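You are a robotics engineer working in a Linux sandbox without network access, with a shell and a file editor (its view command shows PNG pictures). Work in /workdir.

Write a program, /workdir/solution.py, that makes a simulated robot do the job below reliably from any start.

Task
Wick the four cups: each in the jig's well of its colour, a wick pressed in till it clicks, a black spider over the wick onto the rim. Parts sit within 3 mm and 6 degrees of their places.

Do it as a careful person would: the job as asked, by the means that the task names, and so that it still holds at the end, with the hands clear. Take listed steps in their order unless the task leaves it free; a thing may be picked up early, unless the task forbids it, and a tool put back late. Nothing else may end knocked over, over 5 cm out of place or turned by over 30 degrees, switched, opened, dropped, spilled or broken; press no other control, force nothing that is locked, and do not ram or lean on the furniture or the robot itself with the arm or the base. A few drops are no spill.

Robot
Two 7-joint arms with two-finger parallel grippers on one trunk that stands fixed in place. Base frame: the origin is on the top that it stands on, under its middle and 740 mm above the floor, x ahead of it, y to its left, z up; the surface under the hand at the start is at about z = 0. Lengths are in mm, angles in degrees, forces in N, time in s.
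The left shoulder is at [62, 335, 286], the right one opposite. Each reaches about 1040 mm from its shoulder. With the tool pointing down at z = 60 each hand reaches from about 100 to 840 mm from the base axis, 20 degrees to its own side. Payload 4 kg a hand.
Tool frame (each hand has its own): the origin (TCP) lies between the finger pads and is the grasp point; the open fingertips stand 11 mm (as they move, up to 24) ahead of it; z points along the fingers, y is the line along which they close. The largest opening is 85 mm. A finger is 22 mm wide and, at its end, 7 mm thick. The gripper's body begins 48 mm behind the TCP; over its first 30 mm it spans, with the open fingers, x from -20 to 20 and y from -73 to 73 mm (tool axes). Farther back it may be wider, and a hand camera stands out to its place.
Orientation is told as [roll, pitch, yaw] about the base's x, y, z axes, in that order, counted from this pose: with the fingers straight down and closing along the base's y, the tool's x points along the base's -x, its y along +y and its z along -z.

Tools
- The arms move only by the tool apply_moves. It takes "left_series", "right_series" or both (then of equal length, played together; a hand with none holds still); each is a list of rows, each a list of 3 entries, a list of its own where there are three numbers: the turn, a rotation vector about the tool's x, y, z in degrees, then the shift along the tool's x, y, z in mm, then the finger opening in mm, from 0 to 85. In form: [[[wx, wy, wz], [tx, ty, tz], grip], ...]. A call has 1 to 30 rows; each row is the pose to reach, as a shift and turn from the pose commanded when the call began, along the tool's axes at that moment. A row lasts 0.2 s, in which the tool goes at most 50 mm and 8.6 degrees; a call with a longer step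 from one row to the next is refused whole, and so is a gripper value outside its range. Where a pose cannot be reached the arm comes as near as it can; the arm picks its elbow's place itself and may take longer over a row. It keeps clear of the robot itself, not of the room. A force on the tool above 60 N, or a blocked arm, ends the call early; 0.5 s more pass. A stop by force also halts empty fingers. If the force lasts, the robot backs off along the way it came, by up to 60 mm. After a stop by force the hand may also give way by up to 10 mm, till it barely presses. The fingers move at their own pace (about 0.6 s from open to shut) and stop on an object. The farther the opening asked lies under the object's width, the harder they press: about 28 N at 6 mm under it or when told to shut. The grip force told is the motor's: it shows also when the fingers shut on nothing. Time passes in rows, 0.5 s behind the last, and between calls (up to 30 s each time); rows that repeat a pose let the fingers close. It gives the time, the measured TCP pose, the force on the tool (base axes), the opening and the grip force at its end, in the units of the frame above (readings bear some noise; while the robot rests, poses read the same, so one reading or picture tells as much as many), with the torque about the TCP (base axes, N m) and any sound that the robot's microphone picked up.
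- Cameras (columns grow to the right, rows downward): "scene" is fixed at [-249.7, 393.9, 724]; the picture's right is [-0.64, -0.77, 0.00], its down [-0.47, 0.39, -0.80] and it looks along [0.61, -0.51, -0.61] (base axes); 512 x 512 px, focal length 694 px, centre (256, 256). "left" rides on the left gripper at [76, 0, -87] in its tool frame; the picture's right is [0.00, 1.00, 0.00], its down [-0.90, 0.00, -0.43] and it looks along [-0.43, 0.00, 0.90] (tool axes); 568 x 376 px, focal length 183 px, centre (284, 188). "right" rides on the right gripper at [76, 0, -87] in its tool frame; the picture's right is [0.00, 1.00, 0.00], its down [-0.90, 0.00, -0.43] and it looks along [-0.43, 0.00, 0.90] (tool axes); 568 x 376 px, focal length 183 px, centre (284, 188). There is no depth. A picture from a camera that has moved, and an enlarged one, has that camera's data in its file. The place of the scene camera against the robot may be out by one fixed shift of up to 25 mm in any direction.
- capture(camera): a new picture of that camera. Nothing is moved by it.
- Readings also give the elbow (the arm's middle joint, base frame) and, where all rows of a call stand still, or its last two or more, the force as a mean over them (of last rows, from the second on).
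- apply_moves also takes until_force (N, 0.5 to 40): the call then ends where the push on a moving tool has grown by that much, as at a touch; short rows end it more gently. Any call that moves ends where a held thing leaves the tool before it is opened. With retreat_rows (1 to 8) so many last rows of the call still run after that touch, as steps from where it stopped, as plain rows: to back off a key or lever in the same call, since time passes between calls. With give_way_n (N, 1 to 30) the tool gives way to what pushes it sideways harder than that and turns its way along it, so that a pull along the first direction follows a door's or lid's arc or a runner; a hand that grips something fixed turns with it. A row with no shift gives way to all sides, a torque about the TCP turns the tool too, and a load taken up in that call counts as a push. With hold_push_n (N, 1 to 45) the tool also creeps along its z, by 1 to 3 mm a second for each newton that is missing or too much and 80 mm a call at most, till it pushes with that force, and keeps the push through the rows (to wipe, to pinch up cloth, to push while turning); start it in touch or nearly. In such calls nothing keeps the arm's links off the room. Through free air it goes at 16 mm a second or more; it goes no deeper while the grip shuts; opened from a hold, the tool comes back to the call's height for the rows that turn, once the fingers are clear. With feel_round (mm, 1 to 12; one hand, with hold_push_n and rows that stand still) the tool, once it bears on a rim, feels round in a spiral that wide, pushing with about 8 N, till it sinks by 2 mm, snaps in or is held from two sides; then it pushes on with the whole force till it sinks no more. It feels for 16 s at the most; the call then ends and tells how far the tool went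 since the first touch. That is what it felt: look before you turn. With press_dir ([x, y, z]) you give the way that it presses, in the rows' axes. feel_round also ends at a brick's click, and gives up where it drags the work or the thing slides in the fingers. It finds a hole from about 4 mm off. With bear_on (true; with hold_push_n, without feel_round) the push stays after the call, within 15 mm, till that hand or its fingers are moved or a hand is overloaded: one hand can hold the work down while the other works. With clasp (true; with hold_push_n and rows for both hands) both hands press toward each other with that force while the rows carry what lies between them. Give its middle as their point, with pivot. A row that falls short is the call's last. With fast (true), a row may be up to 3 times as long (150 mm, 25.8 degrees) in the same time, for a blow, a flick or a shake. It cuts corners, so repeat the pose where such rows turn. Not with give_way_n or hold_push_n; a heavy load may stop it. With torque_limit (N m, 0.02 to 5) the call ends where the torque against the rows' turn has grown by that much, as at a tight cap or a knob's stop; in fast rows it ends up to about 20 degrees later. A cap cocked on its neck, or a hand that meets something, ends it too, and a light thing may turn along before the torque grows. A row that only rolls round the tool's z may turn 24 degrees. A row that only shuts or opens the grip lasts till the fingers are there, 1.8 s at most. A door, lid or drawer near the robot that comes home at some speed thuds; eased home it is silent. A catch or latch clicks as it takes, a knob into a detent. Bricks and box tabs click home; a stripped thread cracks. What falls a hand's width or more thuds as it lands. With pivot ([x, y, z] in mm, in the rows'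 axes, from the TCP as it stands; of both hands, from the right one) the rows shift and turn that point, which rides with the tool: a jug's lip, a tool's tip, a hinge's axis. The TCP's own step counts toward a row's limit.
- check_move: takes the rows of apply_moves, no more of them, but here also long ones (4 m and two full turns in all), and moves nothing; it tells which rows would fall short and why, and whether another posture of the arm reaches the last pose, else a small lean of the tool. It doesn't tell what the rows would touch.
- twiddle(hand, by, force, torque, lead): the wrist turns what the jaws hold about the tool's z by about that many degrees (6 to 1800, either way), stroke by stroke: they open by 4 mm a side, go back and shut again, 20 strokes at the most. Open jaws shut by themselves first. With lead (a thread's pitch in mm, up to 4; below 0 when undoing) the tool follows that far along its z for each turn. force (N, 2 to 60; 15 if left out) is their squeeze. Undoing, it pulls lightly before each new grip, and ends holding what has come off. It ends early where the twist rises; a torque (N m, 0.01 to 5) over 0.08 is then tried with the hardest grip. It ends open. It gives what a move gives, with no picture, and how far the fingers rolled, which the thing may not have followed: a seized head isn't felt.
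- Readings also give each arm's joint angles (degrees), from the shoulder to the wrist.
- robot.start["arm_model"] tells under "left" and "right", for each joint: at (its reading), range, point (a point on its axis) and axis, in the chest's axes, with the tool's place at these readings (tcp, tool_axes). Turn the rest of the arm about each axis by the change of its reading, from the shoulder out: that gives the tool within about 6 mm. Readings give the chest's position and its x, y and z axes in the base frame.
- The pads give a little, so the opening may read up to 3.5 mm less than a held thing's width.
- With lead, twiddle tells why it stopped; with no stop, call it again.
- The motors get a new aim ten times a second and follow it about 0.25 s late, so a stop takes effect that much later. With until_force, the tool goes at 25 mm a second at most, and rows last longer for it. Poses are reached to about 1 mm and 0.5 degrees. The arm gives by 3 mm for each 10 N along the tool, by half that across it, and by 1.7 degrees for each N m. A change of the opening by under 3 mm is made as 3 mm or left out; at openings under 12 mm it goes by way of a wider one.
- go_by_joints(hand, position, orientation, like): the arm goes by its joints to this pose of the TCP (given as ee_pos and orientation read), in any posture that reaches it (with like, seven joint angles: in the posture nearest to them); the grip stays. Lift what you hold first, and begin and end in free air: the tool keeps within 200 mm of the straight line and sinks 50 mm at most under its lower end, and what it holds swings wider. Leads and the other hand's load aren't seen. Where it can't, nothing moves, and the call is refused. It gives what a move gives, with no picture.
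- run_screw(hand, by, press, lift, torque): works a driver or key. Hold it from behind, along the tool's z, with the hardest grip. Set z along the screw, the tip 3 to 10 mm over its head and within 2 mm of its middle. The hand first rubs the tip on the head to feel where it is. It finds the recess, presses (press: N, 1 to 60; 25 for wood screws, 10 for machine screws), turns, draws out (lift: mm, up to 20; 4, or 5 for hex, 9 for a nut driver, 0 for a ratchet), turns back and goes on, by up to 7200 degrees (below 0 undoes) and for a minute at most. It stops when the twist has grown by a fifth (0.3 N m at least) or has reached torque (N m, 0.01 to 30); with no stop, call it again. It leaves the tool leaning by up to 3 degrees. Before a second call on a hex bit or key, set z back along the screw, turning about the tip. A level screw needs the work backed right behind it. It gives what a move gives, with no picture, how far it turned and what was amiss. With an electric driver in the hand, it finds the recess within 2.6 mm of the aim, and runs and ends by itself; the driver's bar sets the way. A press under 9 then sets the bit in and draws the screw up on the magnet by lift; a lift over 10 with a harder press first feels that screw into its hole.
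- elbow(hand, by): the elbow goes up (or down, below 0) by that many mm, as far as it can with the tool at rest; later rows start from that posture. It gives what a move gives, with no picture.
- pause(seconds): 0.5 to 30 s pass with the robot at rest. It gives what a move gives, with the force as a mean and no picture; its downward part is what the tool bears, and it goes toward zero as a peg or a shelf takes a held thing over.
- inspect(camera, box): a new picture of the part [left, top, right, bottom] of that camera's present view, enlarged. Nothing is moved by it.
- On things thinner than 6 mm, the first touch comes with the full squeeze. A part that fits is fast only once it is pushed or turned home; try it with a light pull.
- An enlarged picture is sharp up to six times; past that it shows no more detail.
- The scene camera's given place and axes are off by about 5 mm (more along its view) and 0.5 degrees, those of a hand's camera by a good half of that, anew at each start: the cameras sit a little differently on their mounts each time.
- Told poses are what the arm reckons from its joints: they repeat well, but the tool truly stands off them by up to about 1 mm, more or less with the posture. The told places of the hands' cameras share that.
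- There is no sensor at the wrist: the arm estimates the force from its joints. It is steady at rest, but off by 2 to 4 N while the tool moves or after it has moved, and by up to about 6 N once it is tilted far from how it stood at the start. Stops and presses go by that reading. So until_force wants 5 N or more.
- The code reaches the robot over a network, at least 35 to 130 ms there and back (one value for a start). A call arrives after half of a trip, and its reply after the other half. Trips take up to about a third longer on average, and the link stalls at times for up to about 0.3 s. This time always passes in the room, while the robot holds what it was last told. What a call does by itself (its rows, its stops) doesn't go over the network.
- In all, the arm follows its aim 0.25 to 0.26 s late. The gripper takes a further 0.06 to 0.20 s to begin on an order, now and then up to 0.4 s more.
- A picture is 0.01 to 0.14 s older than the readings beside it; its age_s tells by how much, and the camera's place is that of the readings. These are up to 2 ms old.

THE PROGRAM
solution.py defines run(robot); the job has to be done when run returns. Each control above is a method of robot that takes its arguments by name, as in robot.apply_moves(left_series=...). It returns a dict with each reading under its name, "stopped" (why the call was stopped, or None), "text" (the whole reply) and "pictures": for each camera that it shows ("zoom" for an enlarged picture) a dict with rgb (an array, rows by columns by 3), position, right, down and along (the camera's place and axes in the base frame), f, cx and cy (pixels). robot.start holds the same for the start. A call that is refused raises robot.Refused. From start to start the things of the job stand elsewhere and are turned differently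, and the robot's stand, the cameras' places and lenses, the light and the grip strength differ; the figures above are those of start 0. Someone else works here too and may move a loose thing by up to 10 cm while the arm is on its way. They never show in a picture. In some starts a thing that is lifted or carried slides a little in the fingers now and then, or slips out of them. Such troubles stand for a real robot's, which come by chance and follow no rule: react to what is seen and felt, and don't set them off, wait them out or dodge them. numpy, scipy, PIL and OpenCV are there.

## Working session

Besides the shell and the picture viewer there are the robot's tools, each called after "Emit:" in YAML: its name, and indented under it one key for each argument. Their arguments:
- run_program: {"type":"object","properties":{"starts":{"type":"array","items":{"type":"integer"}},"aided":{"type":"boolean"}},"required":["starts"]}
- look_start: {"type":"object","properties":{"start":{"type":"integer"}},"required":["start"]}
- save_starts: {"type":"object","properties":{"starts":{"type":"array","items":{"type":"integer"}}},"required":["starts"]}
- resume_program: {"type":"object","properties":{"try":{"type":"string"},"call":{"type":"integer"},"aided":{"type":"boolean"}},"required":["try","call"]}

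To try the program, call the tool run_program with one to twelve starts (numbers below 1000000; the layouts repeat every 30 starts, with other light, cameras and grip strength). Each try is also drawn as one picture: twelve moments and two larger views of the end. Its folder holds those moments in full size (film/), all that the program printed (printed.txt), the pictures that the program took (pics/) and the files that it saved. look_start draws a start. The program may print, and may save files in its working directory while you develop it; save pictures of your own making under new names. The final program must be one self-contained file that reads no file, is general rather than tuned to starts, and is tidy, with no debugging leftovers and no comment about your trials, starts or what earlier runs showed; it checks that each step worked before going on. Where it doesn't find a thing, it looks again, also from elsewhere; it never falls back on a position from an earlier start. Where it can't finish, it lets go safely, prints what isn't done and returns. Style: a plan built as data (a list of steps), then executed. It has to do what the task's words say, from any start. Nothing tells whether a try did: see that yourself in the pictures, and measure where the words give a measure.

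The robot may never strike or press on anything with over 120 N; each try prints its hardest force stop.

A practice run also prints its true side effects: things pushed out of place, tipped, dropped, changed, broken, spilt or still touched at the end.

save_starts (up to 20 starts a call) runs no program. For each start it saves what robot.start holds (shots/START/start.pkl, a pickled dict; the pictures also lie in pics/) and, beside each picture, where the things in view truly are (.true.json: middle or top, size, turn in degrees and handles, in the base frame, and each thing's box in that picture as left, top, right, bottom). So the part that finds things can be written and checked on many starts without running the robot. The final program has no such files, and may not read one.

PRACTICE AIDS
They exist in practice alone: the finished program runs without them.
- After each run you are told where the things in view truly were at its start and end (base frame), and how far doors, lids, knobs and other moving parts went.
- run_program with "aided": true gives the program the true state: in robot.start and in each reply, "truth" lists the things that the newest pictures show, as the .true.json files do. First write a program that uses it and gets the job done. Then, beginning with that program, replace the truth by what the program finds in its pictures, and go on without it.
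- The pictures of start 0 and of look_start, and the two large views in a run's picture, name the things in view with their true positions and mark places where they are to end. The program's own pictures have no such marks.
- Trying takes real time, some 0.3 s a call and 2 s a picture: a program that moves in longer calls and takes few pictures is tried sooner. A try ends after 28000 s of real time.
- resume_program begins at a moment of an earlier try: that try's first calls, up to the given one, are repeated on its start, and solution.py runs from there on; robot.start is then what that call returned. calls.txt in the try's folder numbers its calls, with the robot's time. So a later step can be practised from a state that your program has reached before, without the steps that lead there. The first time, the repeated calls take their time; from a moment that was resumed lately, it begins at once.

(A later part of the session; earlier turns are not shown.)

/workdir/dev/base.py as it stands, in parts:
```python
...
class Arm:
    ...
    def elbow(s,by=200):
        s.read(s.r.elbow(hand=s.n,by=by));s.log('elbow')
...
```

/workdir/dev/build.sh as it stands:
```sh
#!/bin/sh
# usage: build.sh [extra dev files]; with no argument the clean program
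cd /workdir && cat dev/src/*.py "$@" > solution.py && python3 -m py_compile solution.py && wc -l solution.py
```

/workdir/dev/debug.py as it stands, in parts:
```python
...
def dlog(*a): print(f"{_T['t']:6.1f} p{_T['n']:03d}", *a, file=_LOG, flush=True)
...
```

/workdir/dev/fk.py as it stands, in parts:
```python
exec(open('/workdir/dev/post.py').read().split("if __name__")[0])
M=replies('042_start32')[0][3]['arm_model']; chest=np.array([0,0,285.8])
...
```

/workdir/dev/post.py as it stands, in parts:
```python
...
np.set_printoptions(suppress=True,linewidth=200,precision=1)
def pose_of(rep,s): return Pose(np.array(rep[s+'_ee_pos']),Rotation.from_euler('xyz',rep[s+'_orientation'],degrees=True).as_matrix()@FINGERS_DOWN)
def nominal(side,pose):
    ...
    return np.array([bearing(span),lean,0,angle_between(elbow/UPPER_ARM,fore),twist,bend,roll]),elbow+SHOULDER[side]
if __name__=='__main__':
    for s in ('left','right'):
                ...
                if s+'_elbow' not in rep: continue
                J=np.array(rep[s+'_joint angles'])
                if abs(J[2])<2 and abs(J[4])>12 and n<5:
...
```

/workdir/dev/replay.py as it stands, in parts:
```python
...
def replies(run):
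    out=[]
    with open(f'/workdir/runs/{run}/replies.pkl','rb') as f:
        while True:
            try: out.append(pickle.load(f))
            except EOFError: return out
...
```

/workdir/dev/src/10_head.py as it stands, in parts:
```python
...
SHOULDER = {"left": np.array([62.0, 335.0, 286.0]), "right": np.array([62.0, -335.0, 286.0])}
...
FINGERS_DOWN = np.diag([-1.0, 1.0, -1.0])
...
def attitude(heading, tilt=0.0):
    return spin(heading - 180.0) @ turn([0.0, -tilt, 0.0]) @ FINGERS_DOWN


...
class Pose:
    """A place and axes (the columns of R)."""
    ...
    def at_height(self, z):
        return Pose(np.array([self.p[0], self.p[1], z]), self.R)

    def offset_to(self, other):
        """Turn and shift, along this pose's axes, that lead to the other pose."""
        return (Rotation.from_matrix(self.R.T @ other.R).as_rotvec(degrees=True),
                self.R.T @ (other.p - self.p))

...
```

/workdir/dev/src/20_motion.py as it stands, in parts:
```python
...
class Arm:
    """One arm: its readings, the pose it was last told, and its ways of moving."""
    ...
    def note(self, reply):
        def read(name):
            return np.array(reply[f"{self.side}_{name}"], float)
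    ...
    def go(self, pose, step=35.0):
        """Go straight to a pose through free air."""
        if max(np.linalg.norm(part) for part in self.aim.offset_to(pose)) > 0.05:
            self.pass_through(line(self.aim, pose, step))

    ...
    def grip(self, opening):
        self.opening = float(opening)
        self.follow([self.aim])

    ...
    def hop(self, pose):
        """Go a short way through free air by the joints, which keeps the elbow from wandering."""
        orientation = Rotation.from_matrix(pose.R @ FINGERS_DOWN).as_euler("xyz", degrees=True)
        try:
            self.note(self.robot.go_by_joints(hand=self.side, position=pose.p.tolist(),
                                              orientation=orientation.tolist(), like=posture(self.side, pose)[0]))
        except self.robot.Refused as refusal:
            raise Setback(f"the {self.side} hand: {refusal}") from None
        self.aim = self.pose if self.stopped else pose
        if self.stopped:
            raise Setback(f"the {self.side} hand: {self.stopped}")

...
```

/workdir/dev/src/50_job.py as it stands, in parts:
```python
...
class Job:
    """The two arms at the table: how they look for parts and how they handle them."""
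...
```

Emit:
run_program:
  starts: [2,16]

```text
start 2: the program ran to its end; ended at 787 s after 705 calls; force stops 0; side effects: none; picture: runs/046_start2/film.png
truly, at the start (base frame, mm): wicking jig middle [256.0, 130.0, 16.0], turned -14.0 degrees; candle cup middle [240.0, 363.0, 38.0], turned -100.0 degrees; wick spider middle [265.0, -190.0, 20.0], turned 21.0 degrees; candle cup middle [342.0, 434.0, 38.0], turned -100.0 degrees; wick spider middle [244.0, -268.0, 20.0], turned -90.0 degrees; candle cup middle [255.0, 449.0, 38.0], turned -100.0 degrees; wick spider middle [336.0, -186.0, 20.0], turned -90.0 degrees; candle cup middle [327.0, 348.0, 38.0], turned -100.0 degrees; wick spider middle [336.0, -268.0, 20.0], turned -90.0 degrees; stiff wick middle [218.0, -117.0, 54.0], turned -90.0 degrees; stiff wick middle [266.0, -117.0, 54.0], turned -90.0 degrees; stiff wick middle [314.0, -117.0, 54.0], turned -90.0 degrees; stiff wick middle [362.0, -117.0, 54.0], turned -90.0 degrees; wicking leaflet middle [543.0, 105.0, 133.0], turned -92.0 degrees; cup board middle [291.0, 398.0, 4.0], turned -100.0 degrees; wick board middle [290.0, -202.0, 4.0], turned -90.0 degrees
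truly, at the end (base frame, mm): wicking jig middle [256.0, 130.0, 16.0], turned -14.0 degrees; candle cup middle [144.0, 166.0, 44.0], turned 171.0 degrees; wick spider middle [214.0, 146.0, 79.0], turned 107.0 degrees; candle cup middle [220.0, 148.0, 44.0], turned -159.0 degrees; wick spider middle [373.0, 114.0, 79.0], turned -14.0 degrees; candle cup middle [295.0, 129.0, 44.0], turned -175.0 degrees; wick spider middle [148.0, 162.0, 79.0], turned -134.0 degrees; candle cup middle [371.0, 109.0, 44.0], turned -145.0 degrees; wick spider middle [297.0, 134.0, 79.0], turned -14.0 degrees; stiff wick middle [144.0, 166.0, 65.0], turned -83.0 degrees; stiff wick middle [220.0, 148.0, 65.0], turned -56.0 degrees; stiff wick middle [295.0, 129.0, 65.0], turned -83.0 degrees; stiff wick middle [371.0, 109.0, 65.0], turned -52.0 degrees; cup board middle [291.0, 398.0, 4.0], turned -100.0 degrees; wick board middle [290.0, -202.0, 4.0], turned -90.0 degrees
With the spider for the pink well: the spider is no longer where it was.

start 16: the program ran to its end; ended at 860 s after 698 calls; force stops 0; side effects: none; picture: runs/046_start16/film.png
truly, at the start (base frame, mm): wicking jig middle [208.0, 99.0, 16.0], turned 0.0 degrees; candle cup middle [183.0, 337.0, 38.0], turned -84.0 degrees; wick spider middle [194.0, -186.0, 20.0], turned -90.0 degrees; candle cup middle [262.0, 433.0, 38.0], turned -84.0 degrees; wick spider middle [194.0, -268.0, 20.0], turned -90.0 degrees; candle cup middle [174.0, 424.0, 38.0], turned -84.0 degrees; wick spider middle [286.0, -186.0, 20.0], turned -90.0 degrees; candle cup middle [271.0, 345.0, 38.0], turned -84.0 degrees; wick spider middle [286.0, -268.0, 20.0], turned -90.0 degrees; stiff wick middle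 [168.0, -117.0, 54.0], turned -90.0 degrees; stiff wick middle [216.0, -117.0, 54.0], turned -90.0 degrees; stiff wick middle [264.0, -117.0, 54.0], turned -90.0 degrees; stiff wick middle [312.0, -117.0, 54.0], turned -90.0 degrees; wicking leaflet middle [497.0, 96.0, 133.0], turned -88.0 degrees; wick board middle [240.0, -202.0, 4.0], turned -90.0 degrees; cup board middle [222.0, 385.0, 4.0], turned -84.0 degrees
truly, at the end (base frame, mm): wicking jig middle [208.0, 99.0, 16.0], turned 0.0 degrees; candle cup middle [90.0, 107.0, 44.0], turned -103.0 degrees; wick spider middle [96.0, 105.0, 79.0], turned -120.0 degrees; candle cup middle [169.0, 107.0, 44.0], turned -159.0 degrees; wick spider middle [173.0, 104.0, 79.0], turned -120.0 degrees; candle cup middle [247.0, 107.0, 44.0], turned -158.0 degrees; wick spider middle [331.0, 104.0, 79.0], turned -119.0 degrees; candle cup middle [326.0, 107.0, 44.0], turned -114.0 degrees; wick spider middle [251.0, 104.0, 79.0], turned -119.0 degrees; stiff wick middle [90.0, 107.0, 65.0], turned -67.0 degrees; stiff wick middle [169.0, 107.0, 65.0], turned -81.0 degrees; stiff wick middle [247.0, 107.0, 65.0], turned -86.0 degrees; stiff wick middle [326.0, 107.0, 65.0], turned -77.0 degrees; cup board middle [222.0, 385.0, 4.0], turned -84.0 degrees; wick board middle [240.0, -202.0, 4.0], turned -90.0 degrees; wicking leaflet middle [497.0, 96.0, 133.0], turned -88.0 degrees
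With the spider for the orange well: the spider is no longer where it was.
```

```bash
cd /workdir; cat > dev/hops.py <<'EOF'
import sys; sys.argv+=['046']
exec(open('/workdir/dev/post.py').read().rsplit("if __name__",1)[0])
for run in sorted(glob.glob(f'/workdir/runs/{sys.argv[1]}*')):
    L=replies(run.split('/')[-1]); E=[]; prev=0
    for n,name,kw,rep in L:
        if 'refused' in rep: print('refused',n,name,rep['refused'][:150]); continue
        if name=='go_by_joints':
            s=kw['hand']; p=Pose(np.array(kw['position']),Rotation.from_euler('xyz',kw['orientation'],degrees=True).as_matrix()@FINGERS_DOWN)
            w,t=p.offset_to(pose_of(rep,s)); E.append([np.linalg.norm(w),np.linalg.norm(t),np.abs(np.array(kw['like'])-rep[s+'_joint angles']).max(),rep['time']-prev])
        prev=rep.get('time',prev)
    el={s:np.array([x[3][s+'_elbow'] for x in L if s+'_elbow' in x[3]]) for s in SHOULDER}
    print(run[-11:],len(E),np.percentile(E,[50,95,100],axis=0).T.tolist(),'elbow y',el['right'][:,1].min(),el['left'][:,1].max())
EOF
python3 dev/hops.py 046; grep -c . runs/046_start2/dev.log; grep -E "SHORT|STOP|!" runs/046*/dev.log
```

```text
046_start16 170 [[0.22415781607615393, 0.36713585840065166, 0.4161840181253627], [0.5373835157830695, 0.9356864626492071, 1.1258070394413484], [2.3, 10.023370092596796, 16.4], [1.6000000000000227, 2.299999999999991, 3.1999999999999886]] elbow y -385.2 470.1
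/046_start2 162 [[0.22389227777198262, 0.3777994969427071, 0.4500512176249528], [0.5193963781011862, 0.960959333881568, 1.1874342087038319], [2.399279483513447, 12.469214486494367, 20.6], [1.5, 2.1000000000000014, 3.4999999999999996]] elbow y -368.0 433.9
146
runs/046_start16/dev.log: 747.6 p611   ! measure the spider is no longer where it was
runs/046_start16/dev.log: 747.6 p611   ! take the spider is no longer where it was
runs/046_start2/dev.log: 526.6 p469   ! measure the spider is no longer where it was
runs/046_start2/dev.log: 526.6 p469   ! take the spider is no longer where it was
```

```bash
cd /workdir; tail -3 runs/046_start2/dev.log; head -30 runs/046_start2/calls.txt | cut -c1-150; ls -l --time-style=full-iso runs/046_start2/pics | awk '{print $7,$9}' | grep png | sed -n '1,20p'; ls -l --time-style=full-iso runs/046_start2 runs/046_start16; uptime
```

```text
 779.7 p700 is_home True the spider for the orange well  spider@[294.  128.3  67.4] yaw76 lean0.8 s0.65 seat [294.5 128.4  67. ] yaw75.8 
 786.9 p705 recover l[329.8 420.6 330.5] w85.3 lost [] 
 786.9 p705 END cpu 56
1 0.1 s capture
2 0.1 s capture
3 1.1 s apply_moves
4 4.6 s go_by_joints
5 6.2 s go_by_joints
6 7.9 s go_by_joints
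7 9.5 s go_by_joints
8 11.2 s go_by_joints
9 12.8 s go_by_joints
10 14.5 s go_by_joints
11 16.2 s go_by_joints
12 17.8 s go_by_joints
13 19.2 s go_by_joints
14 20.7 s go_by_joints
15 22.1 s go_by_joints
16 23.6 s go_by_joints
17 25.1 s go_by_joints
18 26.6 s go_by_joints
19 28.0 s go_by_joints
20 29.5 s go_by_joints
21 31.1 s go_by_joints
22 32.8 s go_by_joints
23 34.4 s go_by_joints
24 36.5 s go_by_joints
25 38.1 s go_by_joints
26 39.1 s pause
27 39.2 s capture
28 40.7 s pause
29 40.7 s inspect
30 42.9 s go_by_joints
00:00:00.000000000 000_left.png
00:00:00.000000000 000_right.png
00:00:00.000000000 000_scene.png
00:00:00.000000000 001_left.png
00:00:00.000000000 002_right.png
00:00:00.000000000 033_right.png
00:00:00.000000000 035_zoom.png
00:00:00.000000000 041_zoom.png
00:00:00.000000000 047_zoom.png
00:00:00.000000000 053_zoom.png
00:00:00.000000000 062_zoom.png
00:00:00.000000000 065_zoom.png
00:00:00.000000000 067_zoom.png
00:00:00.000000000 070_zoom.png
00:00:00.000000000 072_zoom.png
00:00:00.000000000 074_zoom.png
00:00:00.000000000 076_zoom.png
00:00:00.000000000 080_zoom.png
00:00:00.000000000 082_zoom.png
00:00:00.000000000 084_zoom.png
runs/046_start16:
total 2088
-rw-r--r-- 1 agent agent   15028 1970-01-01 00:00:00.000000000 +0000 calls.txt
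-rw-r--r-- 1 agent agent   14245 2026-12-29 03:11:55.201216407 +0000 dev.log
drwxr-xr-x 2 agent agent    4096 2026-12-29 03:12:44.917826210 +0000 film
-rw-r--r-- 1 agent agent 1211902 1970-01-01 00:00:00.000000000 +0000 film.png
drwxr-xr-x 2 agent agent   12288 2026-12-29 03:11:35.775932677 +0000 pics
-rw-r--r-- 1 agent agent      75 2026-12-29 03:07:35.401840110 +0000 printed.txt
-rw-r--r-- 1 agent agent  778956 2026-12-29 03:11:55.201216407 +0000 replies.pkl
-rw-r--r-- 1 agent agent   90076 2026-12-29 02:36:36.939945965 +0000 solution.py

runs/046_start2:
total 1924
-rw-r--r-- 1 agent agent   15097 1970-01-01 00:00:00.000000000 +0000 calls.txt
-rw-r--r-- 1 agent agent   14558 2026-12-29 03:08:48.486574580 +0000 dev.log
drwxr-xr-x 2 agent agent    4096 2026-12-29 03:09:34.373834767 +0000 film
-rw-r--r-- 1 agent agent 1042749 1970-01-01 00:00:00.000000000 +0000 film.png
drwxr-xr-x 2 agent agent   12288 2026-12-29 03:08:35.491239674 +0000 pics
-rw-r--r-- 1 agent agent      73 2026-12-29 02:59:15.781862547 +0000 printed.txt
-rw-r--r-- 1 agent agent  781255 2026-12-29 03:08:48.486574580 +0000 replies.pkl
-rw-r--r-- 1 agent agent   90076 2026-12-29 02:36:36.611261622 +0000 solution.py
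 03:13:13 up 48 min,  0 users,  load average: 0.10, 0.06, 0.01
```

```bash
cd /workdir; grep -h "END cpu" runs/042*/dev.log; cat > dev/t_time.py <<'EOF'
def _run(robot):
    job = Job(robot); arm = job.arms["right"]
    def timed(name, f):
        t = time.time(); f(); print(name, round(time.time() - t, 1), arm.pose.p, flush=True)
    timed('go', lambda: arm.go(arm.aim.at_height(340.0)))
    for k in range(3):
        timed('hop', lambda: arm.hop(Pose(np.array([400.0, -400.0 + 80 * k, 330.0]), attitude(0.0))))
    timed('go long', lambda: arm.go(Pose(np.array([400.0, 100.0, 330.0]), attitude(0.0))))
    timed('elbow', lambda: arm.note(robot.elbow(hand="right", by=120.0)))
    timed('rest', arm.rest)
    timed('look', arm.camera.look)
    timed('hop nolike', lambda: arm.note(robot.go_by_joints(hand="right", position=[400, 0, 330], orientation=[0, 0, 180])))
EOF
dev/build.sh dev/debug.py dev/t_time.py
```

```text
 930.5 p751 END cpu 59
 685.3 p578 END cpu 36
 672.4 p613 END cpu 37
 651.2 p583 END cpu 34
 629.2 p568 END cpu 33
 619.6 p571 END cpu 36
 634.7 p576 END cpu 36
 626.7 p556 END cpu 36
1889 solution.py
```

Emit:
run_program:
  starts: [2]

```text
start 2: the program ran to its end; ended at 19 s after 12 calls; force stops 0; side effects: none; picture: runs/047_start2/film.png
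truly, at the start (base frame, mm): wicking jig middle [256.0, 130.0, 16.0], turned -14.0 degrees; candle cup middle [240.0, 363.0, 38.0], turned -100.0 degrees; wick spider middle [265.0, -190.0, 20.0], turned 21.0 degrees; candle cup middle [342.0, 434.0, 38.0], turned -100.0 degrees; wick spider middle [244.0, -268.0, 20.0], turned -90.0 degrees; candle cup middle [255.0, 449.0, 38.0], turned -100.0 degrees; wick spider middle [336.0, -186.0, 20.0], turned -90.0 degrees; candle cup middle [327.0, 348.0, 38.0], turned -100.0 degrees; wick spider middle [336.0, -268.0, 20.0], turned -90.0 degrees; stiff wick middle [218.0, -117.0, 54.0], turned -90.0 degrees; stiff wick middle [266.0, -117.0, 54.0], turned -90.0 degrees; stiff wick middle [314.0, -117.0, 54.0], turned -90.0 degrees; stiff wick middle [362.0, -117.0, 54.0], turned -90.0 degrees; wicking leaflet middle [543.0, 105.0, 133.0], turned -92.0 degrees; cup board middle [291.0, 398.0, 4.0], turned -100.0 degrees; wick board middle [290.0, -202.0, 4.0], turned -90.0 degrees
truly, at the end (base frame, mm): wicking jig middle [256.0, 130.0, 16.0], turned -14.0 degrees; candle cup middle [240.0, 363.0, 38.0], turned -100.0 degrees; wick spider middle [265.0, -190.0, 20.0], turned 21.0 degrees; candle cup middle [342.0, 434.0, 38.0], turned -100.0 degrees; wick spider middle [244.0, -268.0, 20.0], turned -90.0 degrees; candle cup middle [255.0, 449.0, 38.0], turned -100.0 degrees; wick spider middle [336.0, -186.0, 20.0], turned -90.0 degrees; candle cup middle [327.0, 348.0, 38.0], turned -100.0 degrees; wick spider middle [336.0, -268.0, 20.0], turned -90.0 degrees; stiff wick middle [218.0, -117.0, 54.0], turned -90.0 degrees; stiff wick middle [266.0, -117.0, 54.0], turned -90.0 degrees; stiff wick middle [314.0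, -117.0, 54.0], turned -90.0 degrees; stiff wick middle [362.0, -117.0, 54.0], turned -90.0 degrees; wicking leaflet middle [543.0, 105.0, 133.0], turned -92.0 degrees; cup board middle [291.0, 398.0, 4.0], turned -100.0 degrees; wick board middle [290.0, -202.0, 4.0], turned -90.0 degrees
go 1.2 [367.4 -79.9 339.9]
hop 10.5 [ 399.5 -400.3  330.5]
hop 2.8 [ 400.4 -319.8  330.6]
hop 2.2 [ 399.6 -239.3  330.2]
go long 5.4 [400.8  99.9 330.6]
elbow 2.0 [400.7  99.8 330.5]
rest 1.6 [400.7  99.8 330.5]
look 2.6 [400.7  99.8 330.5]
hop nolike 3.7 [399.4   0.6 329.6]
```

```bash
cd /workdir; cat > dev/t_drop.py <<'EOF'


# ---- dev test: open the fingers on the way, to practise finding and retaking parts
_CHANCE = {"cup": 0.25, "wick": 0.3, "spider": 0.3}
_D = {'rows': None, 'rng': None, 'n': 0}
_carry, _follow = Arm.carry, Arm.follow
def _c(self, target, room):
    if _D['rng'] is None: _D['rng'] = np.random.default_rng(int(abs(self.robot.start['left_ee_pos'][0]) * 10) + _SEED)
    rng = _D['rng']
    if rng.random() < _CHANCE[self.holds.kind.name] * (1.0 if _D['n'] < 3 else 0.3): _D['rows'] = int(rng.integers(2, 15))
    try: _carry(self, target, room)
    finally: _D['rows'] = None
def _f(self, poses, **options):
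    k = _D['rows']
    if k is None or k >= len(poses):
        if k is not None: _D['rows'] -= len(poses)
        return _follow(self, poses, **options)
    _D['rows'] = None; _D['n'] += 1
    part = poses[:k + 3]; wide = self.holds.kind.width + 8.0
    rows = [[w.tolist(), t.tolist(), wide if i >= k else self.opening] for i, (w, t) in enumerate(self.aim.offset_to(p) for p in part)]
    self.note(self.robot.apply_moves(**{f"{self.side}_series": rows})); self.aim = self.pose
    dlog('TESTDROP', self.holds.kind.name, 'foot', (poses[k] @ self.holds.pose).p)
    self.grip(self.opening); self.stopped = "test drop"
    return False
Arm.carry, Arm.follow = _c, _f
_SEED = 1
EOF
dev/build.sh dev/debug.py dev/t_drop.py
```

```text
1903 solution.py
```

Emit:
run_program:
  starts: [2,4,7,11,13,16,18,22,24,25,28,29]

```text
start 2: the program ran to its end; ended at 1180 s after 984 calls; force stops 0; side effects: none; picture: runs/048_start2/film.png
truly, at the start (base frame, mm): wicking jig middle [256.0, 130.0, 16.0], turned -14.0 degrees; candle cup middle [240.0, 363.0, 38.0], turned -100.0 degrees; wick spider middle [265.0, -190.0, 20.0], turned 21.0 degrees; candle cup middle [342.0, 434.0, 38.0], turned -100.0 degrees; wick spider middle [244.0, -268.0, 20.0], turned -90.0 degrees; candle cup middle [255.0, 449.0, 38.0], turned -100.0 degrees; wick spider middle [336.0, -186.0, 20.0], turned -90.0 degrees; candle cup middle [327.0, 348.0, 38.0], turned -100.0 degrees; wick spider middle [336.0, -268.0, 20.0], turned -90.0 degrees; stiff wick middle [218.0, -117.0, 54.0], turned -90.0 degrees; stiff wick middle [266.0, -117.0, 54.0], turned -90.0 degrees; stiff wick middle [314.0, -117.0, 54.0], turned -90.0 degrees; stiff wick middle [362.0, -117.0, 54.0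], turned -90.0 degrees; wicking leaflet middle [543.0, 105.0, 133.0], turned -92.0 degrees; cup board middle [291.0, 398.0, 4.0], turned -100.0 degrees; wick board middle [290.0, -202.0, 4.0], turned -90.0 degrees
truly, at the end (base frame, mm): wicking jig middle [256.0, 130.0, 16.0], turned -14.0 degrees; candle cup middle [144.0, 166.0, 44.0], turned 171.0 degrees; wick spider middle [145.0, 172.0, 79.0], turned -15.0 degrees; candle cup middle [220.0, 148.0, 44.0], turned -160.0 degrees; wick spider middle [373.0, 115.0, 79.0], turned -14.0 degrees; candle cup middle [295.0, 129.0, 44.0], turned -174.0 degrees; wick spider middle [225.0, 144.0, 79.0], turned -135.0 degrees; candle cup middle [371.0, 110.0, 44.0], turned 178.0 degrees; wick spider middle [297.0, 134.0, 79.0], turned -14.0 degrees; stiff wick middle [144.0, 166.0, 65.0], turned -84.0 degrees; stiff wick middle [220.0, 148.0, 65.0], turned -65.0 degrees; stiff wick middle [295.0, 129.0, 65.0], turned -72.0 degrees; stiff wick middle [371.0, 110.0, 65.0], turned -51.0 degrees; cup board middle [291.0, 398.0, 4.0], turned -100.0 degrees; wick board middle [290.0, -202.0, 4.0], turned -90.0 degrees
With the cup for the purple well: the left hand: test drop.
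With the cup for the purple well: the left hand: test drop.
With the cup for the purple well: the left hand: test drop.
With the spider for the teal well: the right hand: test drop.

start 4: the program ran to its end; ended at 929 s after 825 calls; force stops 0; side effects: none; picture: runs/048_start4/film.png
truly, at the start (base frame, mm): wicking jig middle [258.0, 85.0, 16.0], turned -122.0 degrees; candle cup middle [287.0, 343.0, 38.0], turned -88.0 degrees; wick spider middle [294.0, -186.0, 20.0], turned -90.0 degrees; candle cup middle [371.0, 435.0, 38.0], turned -88.0 degrees; wick spider middle [279.0, -261.0, 20.0], turned -170.0 degrees; candle cup middle [283.0, 431.0, 38.0], turned -88.0 degrees; wick spider middle [386.0, -186.0, 20.0], turned -90.0 degrees; candle cup middle [375.0, 347.0, 38.0], turned -88.0 degrees; wick spider middle [386.0, -268.0, 20.0], turned -90.0 degrees; stiff wick middle [268.0, -117.0, 54.0], turned -90.0 degrees; stiff wick middle [316.0, -117.0, 54.0], turned -90.0 degrees; stiff wick middle [364.0, -117.0, 54.0], turned -90.0 degrees; stiff wick middle [412.0, -117.0, 54.0], turned -90.0 degrees; wicking leaflet middle [581.0, 124.0, 133.0], turned -97.0 degrees; wick board middle [340.0, -202.0, 4.0], turned -90.0 degrees; cup board middle [329.0, 389.0, 4.0], turned -88.0 degrees
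truly, at the end (base frame, mm): wicking jig middle [258.0, 85.0, 16.0], turned -123.0 degrees; candle cup middle [328.0, 180.0, 44.0], turned -115.0 degrees; wick spider middle [328.0, 186.0, 79.0], turned -3.0 degrees; candle cup middle [287.0, 114.0, 44.0], turned 179.0 degrees; wick spider middle [249.0, 46.0, 79.0], turned -124.0 degrees; candle cup middle [244.0, 48.0, 44.0], turned 165.0 degrees; wick spider middle [292.0, 111.0, 79.0], turned -123.0 degrees; candle cup middle [202.0, -19.0, 44.0], turned -135.0 degrees; wick spider middle [202.0, -13.0, 79.0], turned -2.0 degrees; stiff wick middle [287.0, 114.0, 65.0], turned -78.0 degrees; stiff wick middle [328.0, 180.0, 65.0], turned -74.0 degrees; stiff wick middle [244.0, 48.0, 65.0], turned -57.0 degrees; stiff wick middle [202.0, -19.0, 65.0], turned -44.0 degrees; cup board middle [329.0, 389.0, 4.0], turned -88.0 degrees; wick board middle [340.0, -202.0, 4.0], turned -90.0 degrees
With the cup for the pink well: the left hand: test drop.
With the wick for the purple well: the right hand: test drop.
With the spider for the teal well: the spider is no longer where it was.

start 7: the program ran to its end; ended at 1186 s after 966 calls; force stops 0; side effects: none; picture: runs/048_start7/film.png
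truly, at the start (base frame, mm): wicking jig middle [317.0, 51.0, 16.0], turned 180.0 degrees; candle cup middle [280.0, 250.0, 38.0], turned -88.0 degrees; wick spider middle [291.0, -295.0, 20.0], turned 11.0 degrees; candle cup middle [365.0, 341.0, 38.0], turned -88.0 degrees; wick spider middle [294.0, -368.0, 20.0], turned -90.0 degrees; candle cup middle [278.0, 338.0, 38.0], turned -88.0 degrees; wick spider middle [368.0, -291.0, 20.0], turned -2.0 degrees; candle cup middle [368.0, 253.0, 38.0], turned -88.0 degrees; wick spider middle [386.0, -368.0, 20.0], turned -90.0 degrees; stiff wick middle [268.0, -217.0, 54.0], turned -90.0 degrees; stiff wick middle [316.0, -217.0, 54.0], turned -90.0 degrees; stiff wick middle [364.0, -217.0, 54.0], turned -90.0 degrees; stiff wick middle [412.0, -217.0, 54.0], turned -90.0 degrees; wicking leaflet middle [621.0, 7.0, 133.0], turned -93.0 degrees; cup board middle [323.0, 296.0, 4.0], turned -88.0 degrees; wick board middle [340.0, -302.0, 4.0], turned -90.0 degrees
truly, at the end (base frame, mm): wicking jig middle [317.0, 51.0, 16.0], turned 180.0 degrees; candle cup middle [434.0, 43.0, 44.0], turned -119.0 degrees; wick spider middle [194.0, 46.0, 79.0], turned 62.0 degrees; candle cup middle [356.0, 44.0, 44.0], turned -133.0 degrees; wick spider middle [283.0, 46.0, 79.0], turned -60.0 degrees; candle cup middle [278.0, 43.0, 44.0], turned -133.0 degrees; wick spider middle [439.0, 47.0, 79.0], turned -60.0 degrees; candle cup middle [200.0, 43.0, 44.0], turned -147.0 degrees; wick spider middle [362.0, 47.0, 79.0], turned -60.0 degrees; stiff wick middle [200.0, 43.0, 65.0], turned -39.0 degrees; stiff wick middle [278.0, 43.0, 65.0], turned -52.0 degrees; stiff wick middle [356.0, 44.0, 65.0], turned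 -66.0 degrees; stiff wick middle [434.0, 43.0, 65.0], turned -65.0 degrees; wick board middle [340.0, -302.0, 4.0], turned -90.0 degrees; cup board middle [323.0, 296.0, 4.0], turned -88.0 degrees
With the spider for the purple well: the right hand: test drop.
With the spider for the pink well: the right hand: test drop.
With the spider for the pink well: the right hand: stopped in row 7 (right hand): the held thing left the tool; the commanded pose is now the measured one.
With the spider for the pink well: the right hand: test drop.

start 11: the program ran to its end; ended at 1646 s after 1278 calls; force stops 0; side effects: none; picture: runs/048_start11/film.png
truly, at the start (base frame, mm): wicking jig middle [247.0, -7.0, 16.0], turned 141.0 degrees; candle cup middle [250.0, 246.0, 38.0], turned -87.0 degrees; wick spider middle [240.0, -278.0, 20.0], turned -91.0 degrees; candle cup middle [332.0, 339.0, 38.0], turned -87.0 degrees; wick spider middle [239.0, -360.0, 20.0], turned -91.0 degrees; candle cup middle [245.0, 334.0, 38.0], turned -87.0 degrees; wick spider middle [346.0, -283.0, 20.0], turned 49.0 degrees; candle cup middle [338.0, 251.0, 38.0], turned -87.0 degrees; wick spider middle [331.0, -361.0, 20.0], turned -91.0 degrees; stiff wick middle [214.0, -209.0, 54.0], turned -91.0 degrees; stiff wick middle [262.0, -210.0, 54.0], turned -91.0 degrees; stiff wick middle [310.0, -210.0, 54.0], turned -91.0 degrees; stiff wick middle [358.0, -211.0, 54.0], turned -91.0 degrees; wicking leaflet middle [560.0, 16.0, 133.0], turned -90.0 degrees; wick board middle [285.0, -295.0, 4.0], turned -91.0 degrees; cup board middle [291.0, 292.0, 4.0], turned -87.0 degrees
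truly, at the end (base frame, mm): wicking jig middle [247.0, -7.0, 16.0], turned 141.0 degrees; candle cup middle [332.0, -87.0, 44.0], turned -111.0 degrees; wick spider middle [149.0, 67.0, 79.0], turned 21.0 degrees; candle cup middle [272.0, -38.0, 44.0], turned -141.0 degrees; wick spider middle [270.0, -32.0, 79.0], turned 21.0 degrees; candle cup middle [212.0, 12.0, 44.0], turned -153.0 degrees; wick spider middle [209.0, 7.0, 79.0], turned 142.0 degrees; candle cup middle [151.0, 61.0, 44.0], turned -126.0 degrees; wick spider middle [339.0, -87.0, 79.0], turned -99.0 degrees; stiff wick middle [151.0, 61.0, 65.0], turned -77.0 degrees; stiff wick middle [212.0, 12.0, 65.0], turned -47.0 degrees; stiff wick middle [272.0, -38.0, 65.0], turned -64.0 degrees; stiff wick middle [332.0, -87.0, 65.0], turned 27.0 degrees; cup board middle [291.0, 292.0, 4.0], turned -87.0 degrees; wick board middle [285.0, -295.0, 4.0], turned -91.0 degrees
With the wick for the orange well: the right hand: test drop.
With the wick for the pink well: the right hand: test drop.
With the wick for the pink well: the wick does not sit in the fingers as it should.
While looking about: the left hand: it found no way there; nothing moved.
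With the wick for the pink well: the left hand: test drop.

start 13: the program ran to its end; ended at 1082 s after 895 calls; force stops 0; side effects: none; picture: runs/048_start13/film.png
truly, at the start (base frame, mm): wicking jig middle [236.0, -53.0, 16.0], turned -44.0 degrees; candle cup middle [286.0, 205.0, 38.0], turned -84.0 degrees; wick spider middle [306.0, -329.0, 20.0], turned -90.0 degrees; candle cup middle [365.0, 302.0, 38.0], turned -84.0 degrees; wick spider middle [307.0, -411.0, 20.0], turned -90.0 degrees; candle cup middle [277.0, 293.0, 38.0], turned -84.0 degrees; wick spider middle [398.0, -329.0, 20.0], turned -90.0 degrees; candle cup middle [374.0, 214.0, 38.0], turned -84.0 degrees; wick spider middle [399.0, -411.0, 20.0], turned -90.0 degrees; stiff wick middle [280.0, -260.0, 54.0], turned -90.0 degrees; stiff wick middle [328.0, -260.0, 54.0], turned -90.0 degrees; stiff wick middle [376.0, -260.0, 54.0], turned -90.0 degrees; stiff wick middle [424.0, -259.0, 54.0], turned -90.0 degrees; wicking leaflet middle [615.0, -53.0, 133.0], turned -93.0 degrees; wick board middle [352.0, -345.0, 4.0], turned -90.0 degrees; cup board middle [325.0, 253.0, 4.0], turned -84.0 degrees
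truly, at the end (base frame, mm): wicking jig middle [236.0, -53.0, 16.0], turned -44.0 degrees; candle cup middle [158.0, 35.0, 44.0], turned -129.0 degrees; wick spider middle [163.0, 39.0, 79.0], turned -45.0 degrees; candle cup middle [213.0, -20.0, 44.0], turned -145.0 degrees; wick spider middle [274.0, -69.0, 79.0], turned -44.0 degrees; candle cup middle [269.0, -74.0, 44.0], turned -133.0 degrees; wick spider middle [218.0, -16.0, 79.0], turned -45.0 degrees; candle cup middle [325.0, -129.0, 44.0], turned -128.0 degrees; wick spider middle [329.0, -124.0, 79.0], turned -43.0 degrees; stiff wick middle [158.0, 35.0, 65.0], turned -38.0 degrees; stiff wick middle [213.0, -20.0, 65.0], turned -54.0 degrees; stiff wick middle [269.0, -74.0, 65.0], turned -68.0 degrees; stiff wick middle [325.0, -129.0, 65.0], turned -83.0 degrees; wick board middle [352.0, -345.0, 4.0], turned -90.0 degrees; cup board middle [325.0, 253.0, 4.0], turned -84.0 degrees
With the cup for the orange well: the left hand: test drop.
With the wick for the pink well: the right hand: test drop.
With the spider for the teal well: the right hand: test drop.

start 16: the program ran to its end; ended at 1515 s after 1185 calls; force stops 0; side effects: none; picture: runs/048_start16/film.png
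truly, at the start (base frame, mm): wicking jig middle [208.0, 99.0, 16.0], turned 0.0 degrees; candle cup middle [183.0, 337.0, 38.0], turned -84.0 degrees; wick spider middle [194.0, -186.0, 20.0], turned -90.0 degrees; candle cup middle [262.0, 433.0, 38.0], turned -84.0 degrees; wick spider middle [194.0, -268.0, 20.0], turned -90.0 degrees; candle cup middle [174.0, 424.0, 38.0], turned -84.0 degrees; wick spider middle [286.0, -186.0, 20.0], turned -90.0 degrees; candle cup middle [271.0, 345.0, 38.0], turned -84.0 degrees; wick spider middle [286.0, -268.0, 20.0], turned -90.0 degrees; stiff wick middle [168.0, -117.0, 54.0], turned -90.0 degrees; stiff wick middle [216.0, -117.0, 54.0], turned -90.0 degrees; stiff wick middle [264.0, -117.0, 54.0], turned -90.0 degrees; stiff wick middle [312.0, -117.0, 54.0], turned -90.0 degrees; wicking leaflet middle [497.0, 96.0, 133.0], turned -88.0 degrees; wick board middle [240.0, -202.0, 4.0], turned -90.0 degrees; cup board middle [222.0, 385.0, 4.0], turned -84.0 degrees
truly, at the end (base frame, mm): wicking jig middle [208.0, 99.0, 16.0], turned 0.0 degrees; candle cup middle [90.0, 106.0, 44.0], turned -162.0 degrees; wick spider middle [96.0, 103.0, 79.0], turned -120.0 degrees; candle cup middle [169.0, 106.0, 44.0], turned -149.0 degrees; wick spider middle [173.0, 103.0, 79.0], turned -120.0 degrees; candle cup middle [247.0, 108.0, 44.0], turned -121.0 degrees; wick spider middle [330.0, 105.0, 79.0], turned -120.0 degrees; candle cup middle [325.0, 108.0, 44.0], turned -114.0 degrees; wick spider middle [247.0, 114.0, 79.0], turned 0.0 degrees; stiff wick middle [90.0, 106.0, 65.0], turned -66.0 degrees; stiff wick middle [169.0, 106.0, 65.0], turned -80.0 degrees; stiff wick middle [247.0, 108.0, 65.0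], turned -68.0 degrees; stiff wick middle [325.0, 108.0, 65.0], turned -75.0 degrees; cup board middle [222.0, 385.0, 4.0], turned -84.0 degrees; wick board middle [240.0, -202.0, 4.0], turned -90.0 degrees; wicking leaflet middle [497.0, 96.0, 133.0], turned -88.0 degrees
With the cup for the pink well: the left hand: test drop.
With the cup for the pink well: the cup does not sit in the fingers as it should.
With the cup for the orange well: the left hand: test drop.
With the cup for the orange well: the left hand: stopped in row 16 (left hand): the held thing left the tool; the commanded pose is now the measured one.
With the cup for the teal well: the left hand: test drop.
With the wick for the orange well: the right hand: stopped in row 6 (right hand): the held thing left the tool; the commanded pose is now the measured one.
With the spider for the pink well: the right hand: test drop.
With the spider for the pink well: the right hand: test drop.

start 18: the program ran to its end; ended at 1192 s after 998 calls; force stops 0; side effects: none; picture: runs/048_start18/film.png
truly, at the start (base frame, mm): wicking jig middle [237.0, -39.0, 16.0], turned 42.0 degrees; candle cup middle [295.0, 189.0, 38.0], turned -89.0 degrees; wick spider middle [301.0, -331.0, 20.0], turned -94.0 degrees; candle cup middle [382.0, 278.0, 38.0], turned -89.0 degrees; wick spider middle [295.0, -412.0, 20.0], turned -94.0 degrees; candle cup middle [294.0, 277.0, 38.0], turned -89.0 degrees; wick spider middle [393.0, -337.0, 20.0], turned -94.0 degrees; candle cup middle [383.0, 190.0, 38.0], turned -89.0 degrees; wick spider middle [387.0, -419.0, 20.0], turned -94.0 degrees; stiff wick middle [281.0, -260.0, 54.0], turned -94.0 degrees; stiff wick middle [328.0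, -263.0, 54.0], turned -94.0 degrees; stiff wick middle [376.0, -267.0, 54.0], turned -94.0 degrees; stiff wick middle [424.0, -271.0, 54.0], turned -94.0 degrees; wicking leaflet middle [580.0, 13.0, 133.0], turned -87.0 degrees; wick board middle [346.0, -350.0, 4.0], turned -94.0 degrees; cup board middle [338.0, 233.0, 4.0], turned -89.0 degrees
truly, at the end (base frame, mm): wicking jig middle [237.0, -39.0, 16.0], turned 42.0 degrees; candle cup middle [145.0, -111.0, 44.0], turned -136.0 degrees; wick spider middle [324.0, 48.0, 79.0], turned -77.0 degrees; candle cup middle [202.0, -59.0, 44.0], turned -167.0 degrees; wick spider middle [208.0, -58.0, 79.0], turned -78.0 degrees; candle cup middle [260.0, -7.0, 44.0], turned -167.0 degrees; wick spider middle [266.0, -6.0, 79.0], turned -77.0 degrees; candle cup middle [318.0, 46.0, 44.0], turned -111.0 degrees; wick spider middle [152.0, -109.0, 79.0], turned -77.0 degrees; stiff wick middle [318.0, 46.0, 65.0], turned -53.0 degrees; stiff wick middle [260.0, -7.0, 65.0], turned -55.0 degrees; stiff wick middle [202.0, -59.0, 65.0], turned -59.0 degrees; stiff wick middle [145.0, -111.0, 65.0], turned -37.0 degrees; wick board middle [346.0, -350.0, 4.0], turned -94.0 degrees; cup board middle [338.0, 233.0, 4.0], turned -89.0 degrees
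With the cup for the purple well: the left hand: test drop.
With the wick for the purple well: the right hand: test drop.
With the wick for the orange well: the right hand: test drop.
With the wick for the teal well: the right hand: test drop.
With the spider for the teal well: the spider is no longer where it was.

start 22: the program ran to its end; ended at 1563 s after 1255 calls; force stops 0; side effects: none; picture: runs/048_start22/film.png
truly, at the start (base frame, mm): wicking jig middle [293.0, 43.0, 16.0], turned -162.0 degrees; candle cup middle [306.0, 347.0, 38.0], turned -82.0 degrees; wick spider middle [294.0, -186.0, 20.0], turned -90.0 degrees; candle cup middle [381.0, 447.0, 38.0], turned -82.0 degrees; wick spider middle [294.0, -268.0, 20.0], turned -90.0 degrees; candle cup middle [294.0, 435.0, 38.0], turned -82.0 degrees; wick spider middle [386.0, -186.0, 20.0], turned -90.0 degrees; candle cup middle [393.0, 359.0, 38.0], turned -82.0 degrees; wick spider middle [386.0, -268.0, 20.0], turned -90.0 degrees; stiff wick middle [268.0, -117.0, 54.0], turned -90.0 degrees; stiff wick middle [316.0, -117.0, 54.0], turned -90.0 degrees; stiff wick middle [364.0, -117.0, 54.0], turned -90.0 degrees; stiff wick middle [412.0, -117.0, 54.0], turned -90.0 degrees; wicking leaflet middle [609.0, 112.0, 133.0], turned -91.0 degrees; cup board middle [344.0, 397.0, 4.0], turned -82.0 degrees; wick board middle [340.0, -202.0, 4.0], turned -90.0 degrees
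truly, at the end (base frame, mm): wicking jig middle [293.0, 43.0, 16.0], turned -162.0 degrees; candle cup middle [406.0, 71.0, 44.0], turned -52.0 degrees; wick spider middle [188.0, 5.0, 79.0], turned -40.0 degrees; candle cup middle [332.0, 48.0, 44.0], turned -125.0 degrees; wick spider middle [337.0, 51.0, 79.0], turned -45.0 degrees; candle cup middle [259.0, 23.0, 44.0], turned -140.0 degrees; wick spider middle [411.0, 76.0, 79.0], turned -43.0 degrees; candle cup middle [184.0, 0.0, 44.0], turned -155.0 degrees; wick spider middle [263.0, 27.0, 79.0], turned -42.0 degrees; stiff wick middle [332.0, 48.0, 65.0], turned 94.0 degrees; stiff wick middle [184.0, 0.0, 65.0], turned -72.0 degrees; stiff wick middle [259.0, 23.0, 65.0], turned -50.0 degrees; stiff wick middle [406.0, 71.0, 65.0], turned -65.0 degrees; cup board middle [344.0, 397.0, 4.0], turned -82.0 degrees; wick board middle [341.0, -201.0, 4.0], turned -90.0 degrees
With the cup for the pink well: the left hand: test drop.
With the cup for the purple well: the left hand: test drop.
With the wick for the purple well: the right hand: test drop.
With the spider for the teal well: the right hand: test drop.
With the spider for the orange well: the spider is no longer where it was.

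start 24: the program ran to its end; ended at 867 s after 737 calls; force stops 0; side effects: none; picture: runs/048_start24/film.png
truly, at the start (base frame, mm): wicking jig middle [261.0, 18.0, 16.0], turned -166.0 degrees; candle cup middle [230.0, 246.0, 38.0], turned -90.0 degrees; wick spider middle [244.0, -286.0, 20.0], turned -90.0 degrees; candle cup middle [317.0, 335.0, 38.0], turned -90.0 degrees; wick spider middle [244.0, -368.0, 20.0], turned -90.0 degrees; candle cup middle [229.0, 334.0, 38.0], turned -90.0 degrees; wick spider middle [325.0, -292.0, 20.0], turned 1.0 degrees; candle cup middle [318.0, 247.0, 38.0], turned -90.0 degrees; wick spider middle [336.0, -368.0, 20.0], turned -90.0 degrees; stiff wick middle [218.0, -217.0, 54.0], turned -90.0 degrees; stiff wick middle [266.0, -217.0, 54.0], turned -90.0 degrees; stiff wick middle [314.0, -217.0, 54.0], turned -90.0 degrees; stiff wick middle [362.0, -217.0, 54.0], turned -90.0 degrees; wicking leaflet middle [555.0, 53.0, 133.0], turned -90.0 degrees; cup board middle [273.0, 290.0, 4.0], turned -90.0 degrees; wick board middle [290.0, -302.0, 4.0], turned -90.0 degrees
truly, at the end (base frame, mm): wicking jig middle [261.0, 18.0, 16.0], turned -166.0 degrees; candle cup middle [377.0, 40.0, 44.0], turned -108.0 degrees; wick spider middle [304.0, 25.0, 79.0], turned -46.0 degrees; candle cup middle [301.0, 20.0, 44.0], turned -120.0 degrees; wick spider middle [155.0, -13.0, 79.0], turned -46.0 degrees; candle cup middle [225.0, 0.0, 44.0], turned -120.0 degrees; wick spider middle [381.0, 44.0, 79.0], turned -46.0 degrees; candle cup middle [150.0, -18.0, 44.0], turned -120.0 degrees; wick spider middle [229.0, 5.0, 79.0], turned -46.0 degrees; stiff wick middle [150.0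, -18.0, 65.0], turned -43.0 degrees; stiff wick middle [225.0, 0.0, 65.0], turned -56.0 degrees; stiff wick middle [301.0, 20.0, 65.0], turned -55.0 degrees; stiff wick middle [377.0, 40.0, 65.0], turned -67.0 degrees; wick board middle [290.0, -302.0, 4.0], turned -90.0 degrees; cup board middle [273.0, 290.0, 4.0], turned -90.0 degrees
With the spider for the pink well: the right hand: test drop.
With the spider for the purple well: the right hand: test drop.

start 25: the program ran to its end; ended at 2136 s after 1650 calls; force stops 0; side effects: none; picture: runs/048_start25/film.png
truly, at the start (base frame, mm): wicking jig middle [175.0, -47.0, 16.0], turned -90.0 degrees; candle cup middle [198.0, 191.0, 38.0], turned -89.0 degrees; wick spider middle [194.0, -336.0, 20.0], turned -90.0 degrees; candle cup middle [284.0, 281.0, 38.0], turned -89.0 degrees; wick spider middle [194.0, -418.0, 20.0], turned -90.0 degrees; candle cup middle [196.0, 279.0, 38.0], turned -89.0 degrees; wick spider middle [298.0, -342.0, 20.0], turned 179.0 degrees; candle cup middle [286.0, 193.0, 38.0], turned -89.0 degrees; wick spider middle [286.0, -418.0, 20.0], turned -90.0 degrees; stiff wick middle [168.0, -267.0, 54.0], turned -90.0 degrees; stiff wick middle [216.0, -267.0, 54.0], turned -90.0 degrees; stiff wick middle [264.0, -267.0, 54.0], turned -90.0 degrees; stiff wick middle [312.0, -267.0, 54.0], turned -90.0 degrees; wicking leaflet middle [527.0, -56.0, 133.0], turned -91.0 degrees; wick board middle [240.0, -352.0, 4.0], turned -90.0 degrees
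truly, at the end (base frame, mm): wicking jig middle [175.0, -47.0, 16.0], turned -90.0 degrees; candle cup middle [184.0, 71.0, 44.0], turned -104.0 degrees; wick spider middle [189.0, 71.0, 79.0], turned -90.0 degrees; candle cup middle [183.0, -7.0, 44.0], turned -149.0 degrees; wick spider middle [181.0, -80.0, 79.0], turned 30.0 degrees; candle cup middle [183.0, -85.0, 44.0], turned -148.0 degrees; wick spider middle [189.0, -7.0, 79.0], turned -90.0 degrees; candle cup middle [183.0, -163.0, 44.0], turned -86.0 degrees; wick spider middle [190.0, -163.0, 79.0], turned -91.0 degrees; stiff wick middle [184.0, 71.0, 65.0], turned -35.0 degrees; stiff wick middle [183.0, -7.0, 65.0], turned -36.0 degrees; stiff wick middle [183.0, -163.0, 65.0], turned -4.0 degrees; wick board middle [240.0, -352.0, 4.0], turned -90.0 degrees; cup board middle [241.0, 236.0, 4.0], turned -89.0 degrees
With the cup for the purple well: the left hand: stopped in row 7 (left hand): the held thing left the tool; the commanded pose is now the measured one.
With the cup for the purple well: the cup is no longer where it was.
With the cup for the orange well: the left hand: test drop.
With the cup for the orange well: the left hand: test drop.
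With the wick for the purple well: the right hand: stopped in row 3 (right hand): the held thing left the tool; the commanded pose is now the measured one.
With the wick for the purple well: the right hand: test drop.
With the wick for the purple well: the right hand: test drop.
With the spider for the orange well: the right hand: test drop.
With the wick for the purple well: the wick does not sit in the fingers as it should.
With the spider for the purple well: the spider is no longer where it was.

start 28: the program ran to its end; ended at 1349 s after 1091 calls; force stops 0; side effects: none; picture: runs/048_start28/film.png
truly, at the start (base frame, mm): wicking jig middle [287.0, 32.0, 16.0], turned 176.0 degrees; candle cup middle [306.0, 243.0, 38.0], turned -86.0 degrees; wick spider middle [294.0, -286.0, 20.0], turned -90.0 degrees; candle cup middle [386.0, 337.0, 38.0], turned -86.0 degrees; wick spider middle [294.0, -368.0, 20.0], turned -90.0 degrees; candle cup middle [299.0, 330.0, 38.0], turned -86.0 degrees; wick spider middle [386.0, -286.0, 20.0], turned -90.0 degrees; candle cup middle [393.0, 250.0, 38.0], turned -86.0 degrees; wick spider middle [386.0, -368.0, 20.0], turned -90.0 degrees; stiff wick middle [268.0, -217.0, 54.0], turned -90.0 degrees; stiff wick middle [316.0, -217.0, 54.0], turned -90.0 degrees; stiff wick middle [364.0, -217.0, 54.0], turned -90.0 degrees; stiff wick middle [412.0, -217.0, 54.0], turned -90.0 degrees; wicking leaflet middle [605.0, 50.0, 133.0], turned -93.0 degrees; cup board middle [346.0, 290.0, 4.0], turned -86.0 degrees; wick board middle [340.0, -302.0, 4.0], turned -90.0 degrees
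truly, at the end (base frame, mm): wicking jig middle [287.0, 32.0, 16.0], turned 176.0 degrees; candle cup middle [403.0, 14.0, 44.0], turned -52.0 degrees; wick spider middle [176.0, 36.0, 79.0], turned -63.0 degrees; candle cup middle [326.0, 22.0, 44.0], turned -132.0 degrees; wick spider middle [332.0, 25.0, 79.0], turned -66.0 degrees; candle cup middle [248.0, 27.0, 44.0], turned -134.0 degrees; wick spider middle [254.0, 30.0, 79.0], turned -64.0 degrees; candle cup middle [170.0, 33.0, 44.0], turned -135.0 degrees; wick spider middle [409.0, 17.0, 79.0], turned -65.0 degrees; stiff wick middle [170.0, 33.0, 65.0], turned -42.0 degrees; stiff wick middle [248.0, 27.0, 65.0], turned -56.0 degrees; stiff wick middle [326.0, 22.0, 65.0], turned -58.0 degrees; stiff wick middle [403.0, 14.0, 65.0], turned -73.0 degrees; wick board middle [340.0, -302.0, 4.0], turned -90.0 degrees; cup board middle [346.0, 290.0, 4.0], turned -86.0 degrees
With the cup for the pink well: the left hand: stopped in row 7 (left hand): the held thing left the tool; the commanded pose is now the measured one.
With the wick for the orange well: the right hand: test drop.
With the wick for the pink well: the right hand: test drop.
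With the spider for the orange well: the right hand: test drop.
With the spider for the teal well: the right hand: stopped in row 20 (right hand): the held thing left the tool; the commanded pose is now the measured one.
With the spider for the teal well: the right hand: test drop.

start 29: the program ran to its end; ended at 908 s after 765 calls; force stops 0; side effects: none; picture: runs/048_start29/film.png
truly, at the start (base frame, mm): wicking jig middle [317.0, -120.0, 16.0], turned 139.0 degrees; candle cup middle [294.0, 150.0, 38.0], turned -88.0 degrees; wick spider middle [294.0, -386.0, 20.0], turned -90.0 degrees; candle cup middle [379.0, 240.0, 38.0], turned -88.0 degrees; wick spider middle [294.0, -468.0, 20.0], turned -90.0 degrees; candle cup middle [291.0, 238.0, 38.0], turned -88.0 degrees; wick spider middle [386.0, -386.0, 20.0], turned -90.0 degrees; candle cup middle [382.0, 152.0, 38.0], turned -88.0 degrees; wick spider middle [386.0, -468.0, 20.0], turned -90.0 degrees; stiff wick middle [268.0, -317.0, 54.0], turned -90.0 degrees; stiff wick middle [316.0, -317.0, 54.0], turned -90.0 degrees; stiff wick middle [364.0, -317.0, 54.0], turned -90.0 degrees; stiff wick middle [412.0, -317.0, 54.0], turned -90.0 degrees; wicking leaflet middle [609.0, -100.0, 133.0], turned -92.0 degrees; wick board middle [340.0, -402.0, 4.0], turned -90.0 degrees; cup board middle [336.0, 195.0, 4.0], turned -88.0 degrees
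truly, at the end (base frame, mm): wicking jig middle [317.0, -120.0, 16.0], turned 139.0 degrees; candle cup middle [400.0, -202.0, 44.0], turned -99.0 degrees; wick spider middle [221.0, -44.0, 79.0], turned 19.0 degrees; candle cup middle [341.0, -151.0, 44.0], turned -136.0 degrees; wick spider middle [406.0, -203.0, 79.0], turned -101.0 degrees; candle cup middle [282.0, -100.0, 44.0], turned -114.0 degrees; wick spider middle [288.0, -101.0, 79.0], turned -101.0 degrees; candle cup middle [223.0, -49.0, 44.0], turned -129.0 degrees; wick spider middle [340.0, -145.0, 79.0], turned 19.0 degrees; stiff wick middle [223.0, -49.0, 65.0], turned -26.0 degrees; stiff wick middle [282.0, -100.0, 65.0], turned -63.0 degrees; stiff wick middle [341.0, -151.0, 65.0], turned -117.0 degrees; stiff wick middle [400.0, -202.0, 65.0], turned -71.0 degrees; wick board middle [340.0, -402.0, 4.0], turned -90.0 degrees; cup board middle [336.0, 195.0, 4.0], turned -88.0 degrees
With the wick for the teal well: the right hand: test drop.
```

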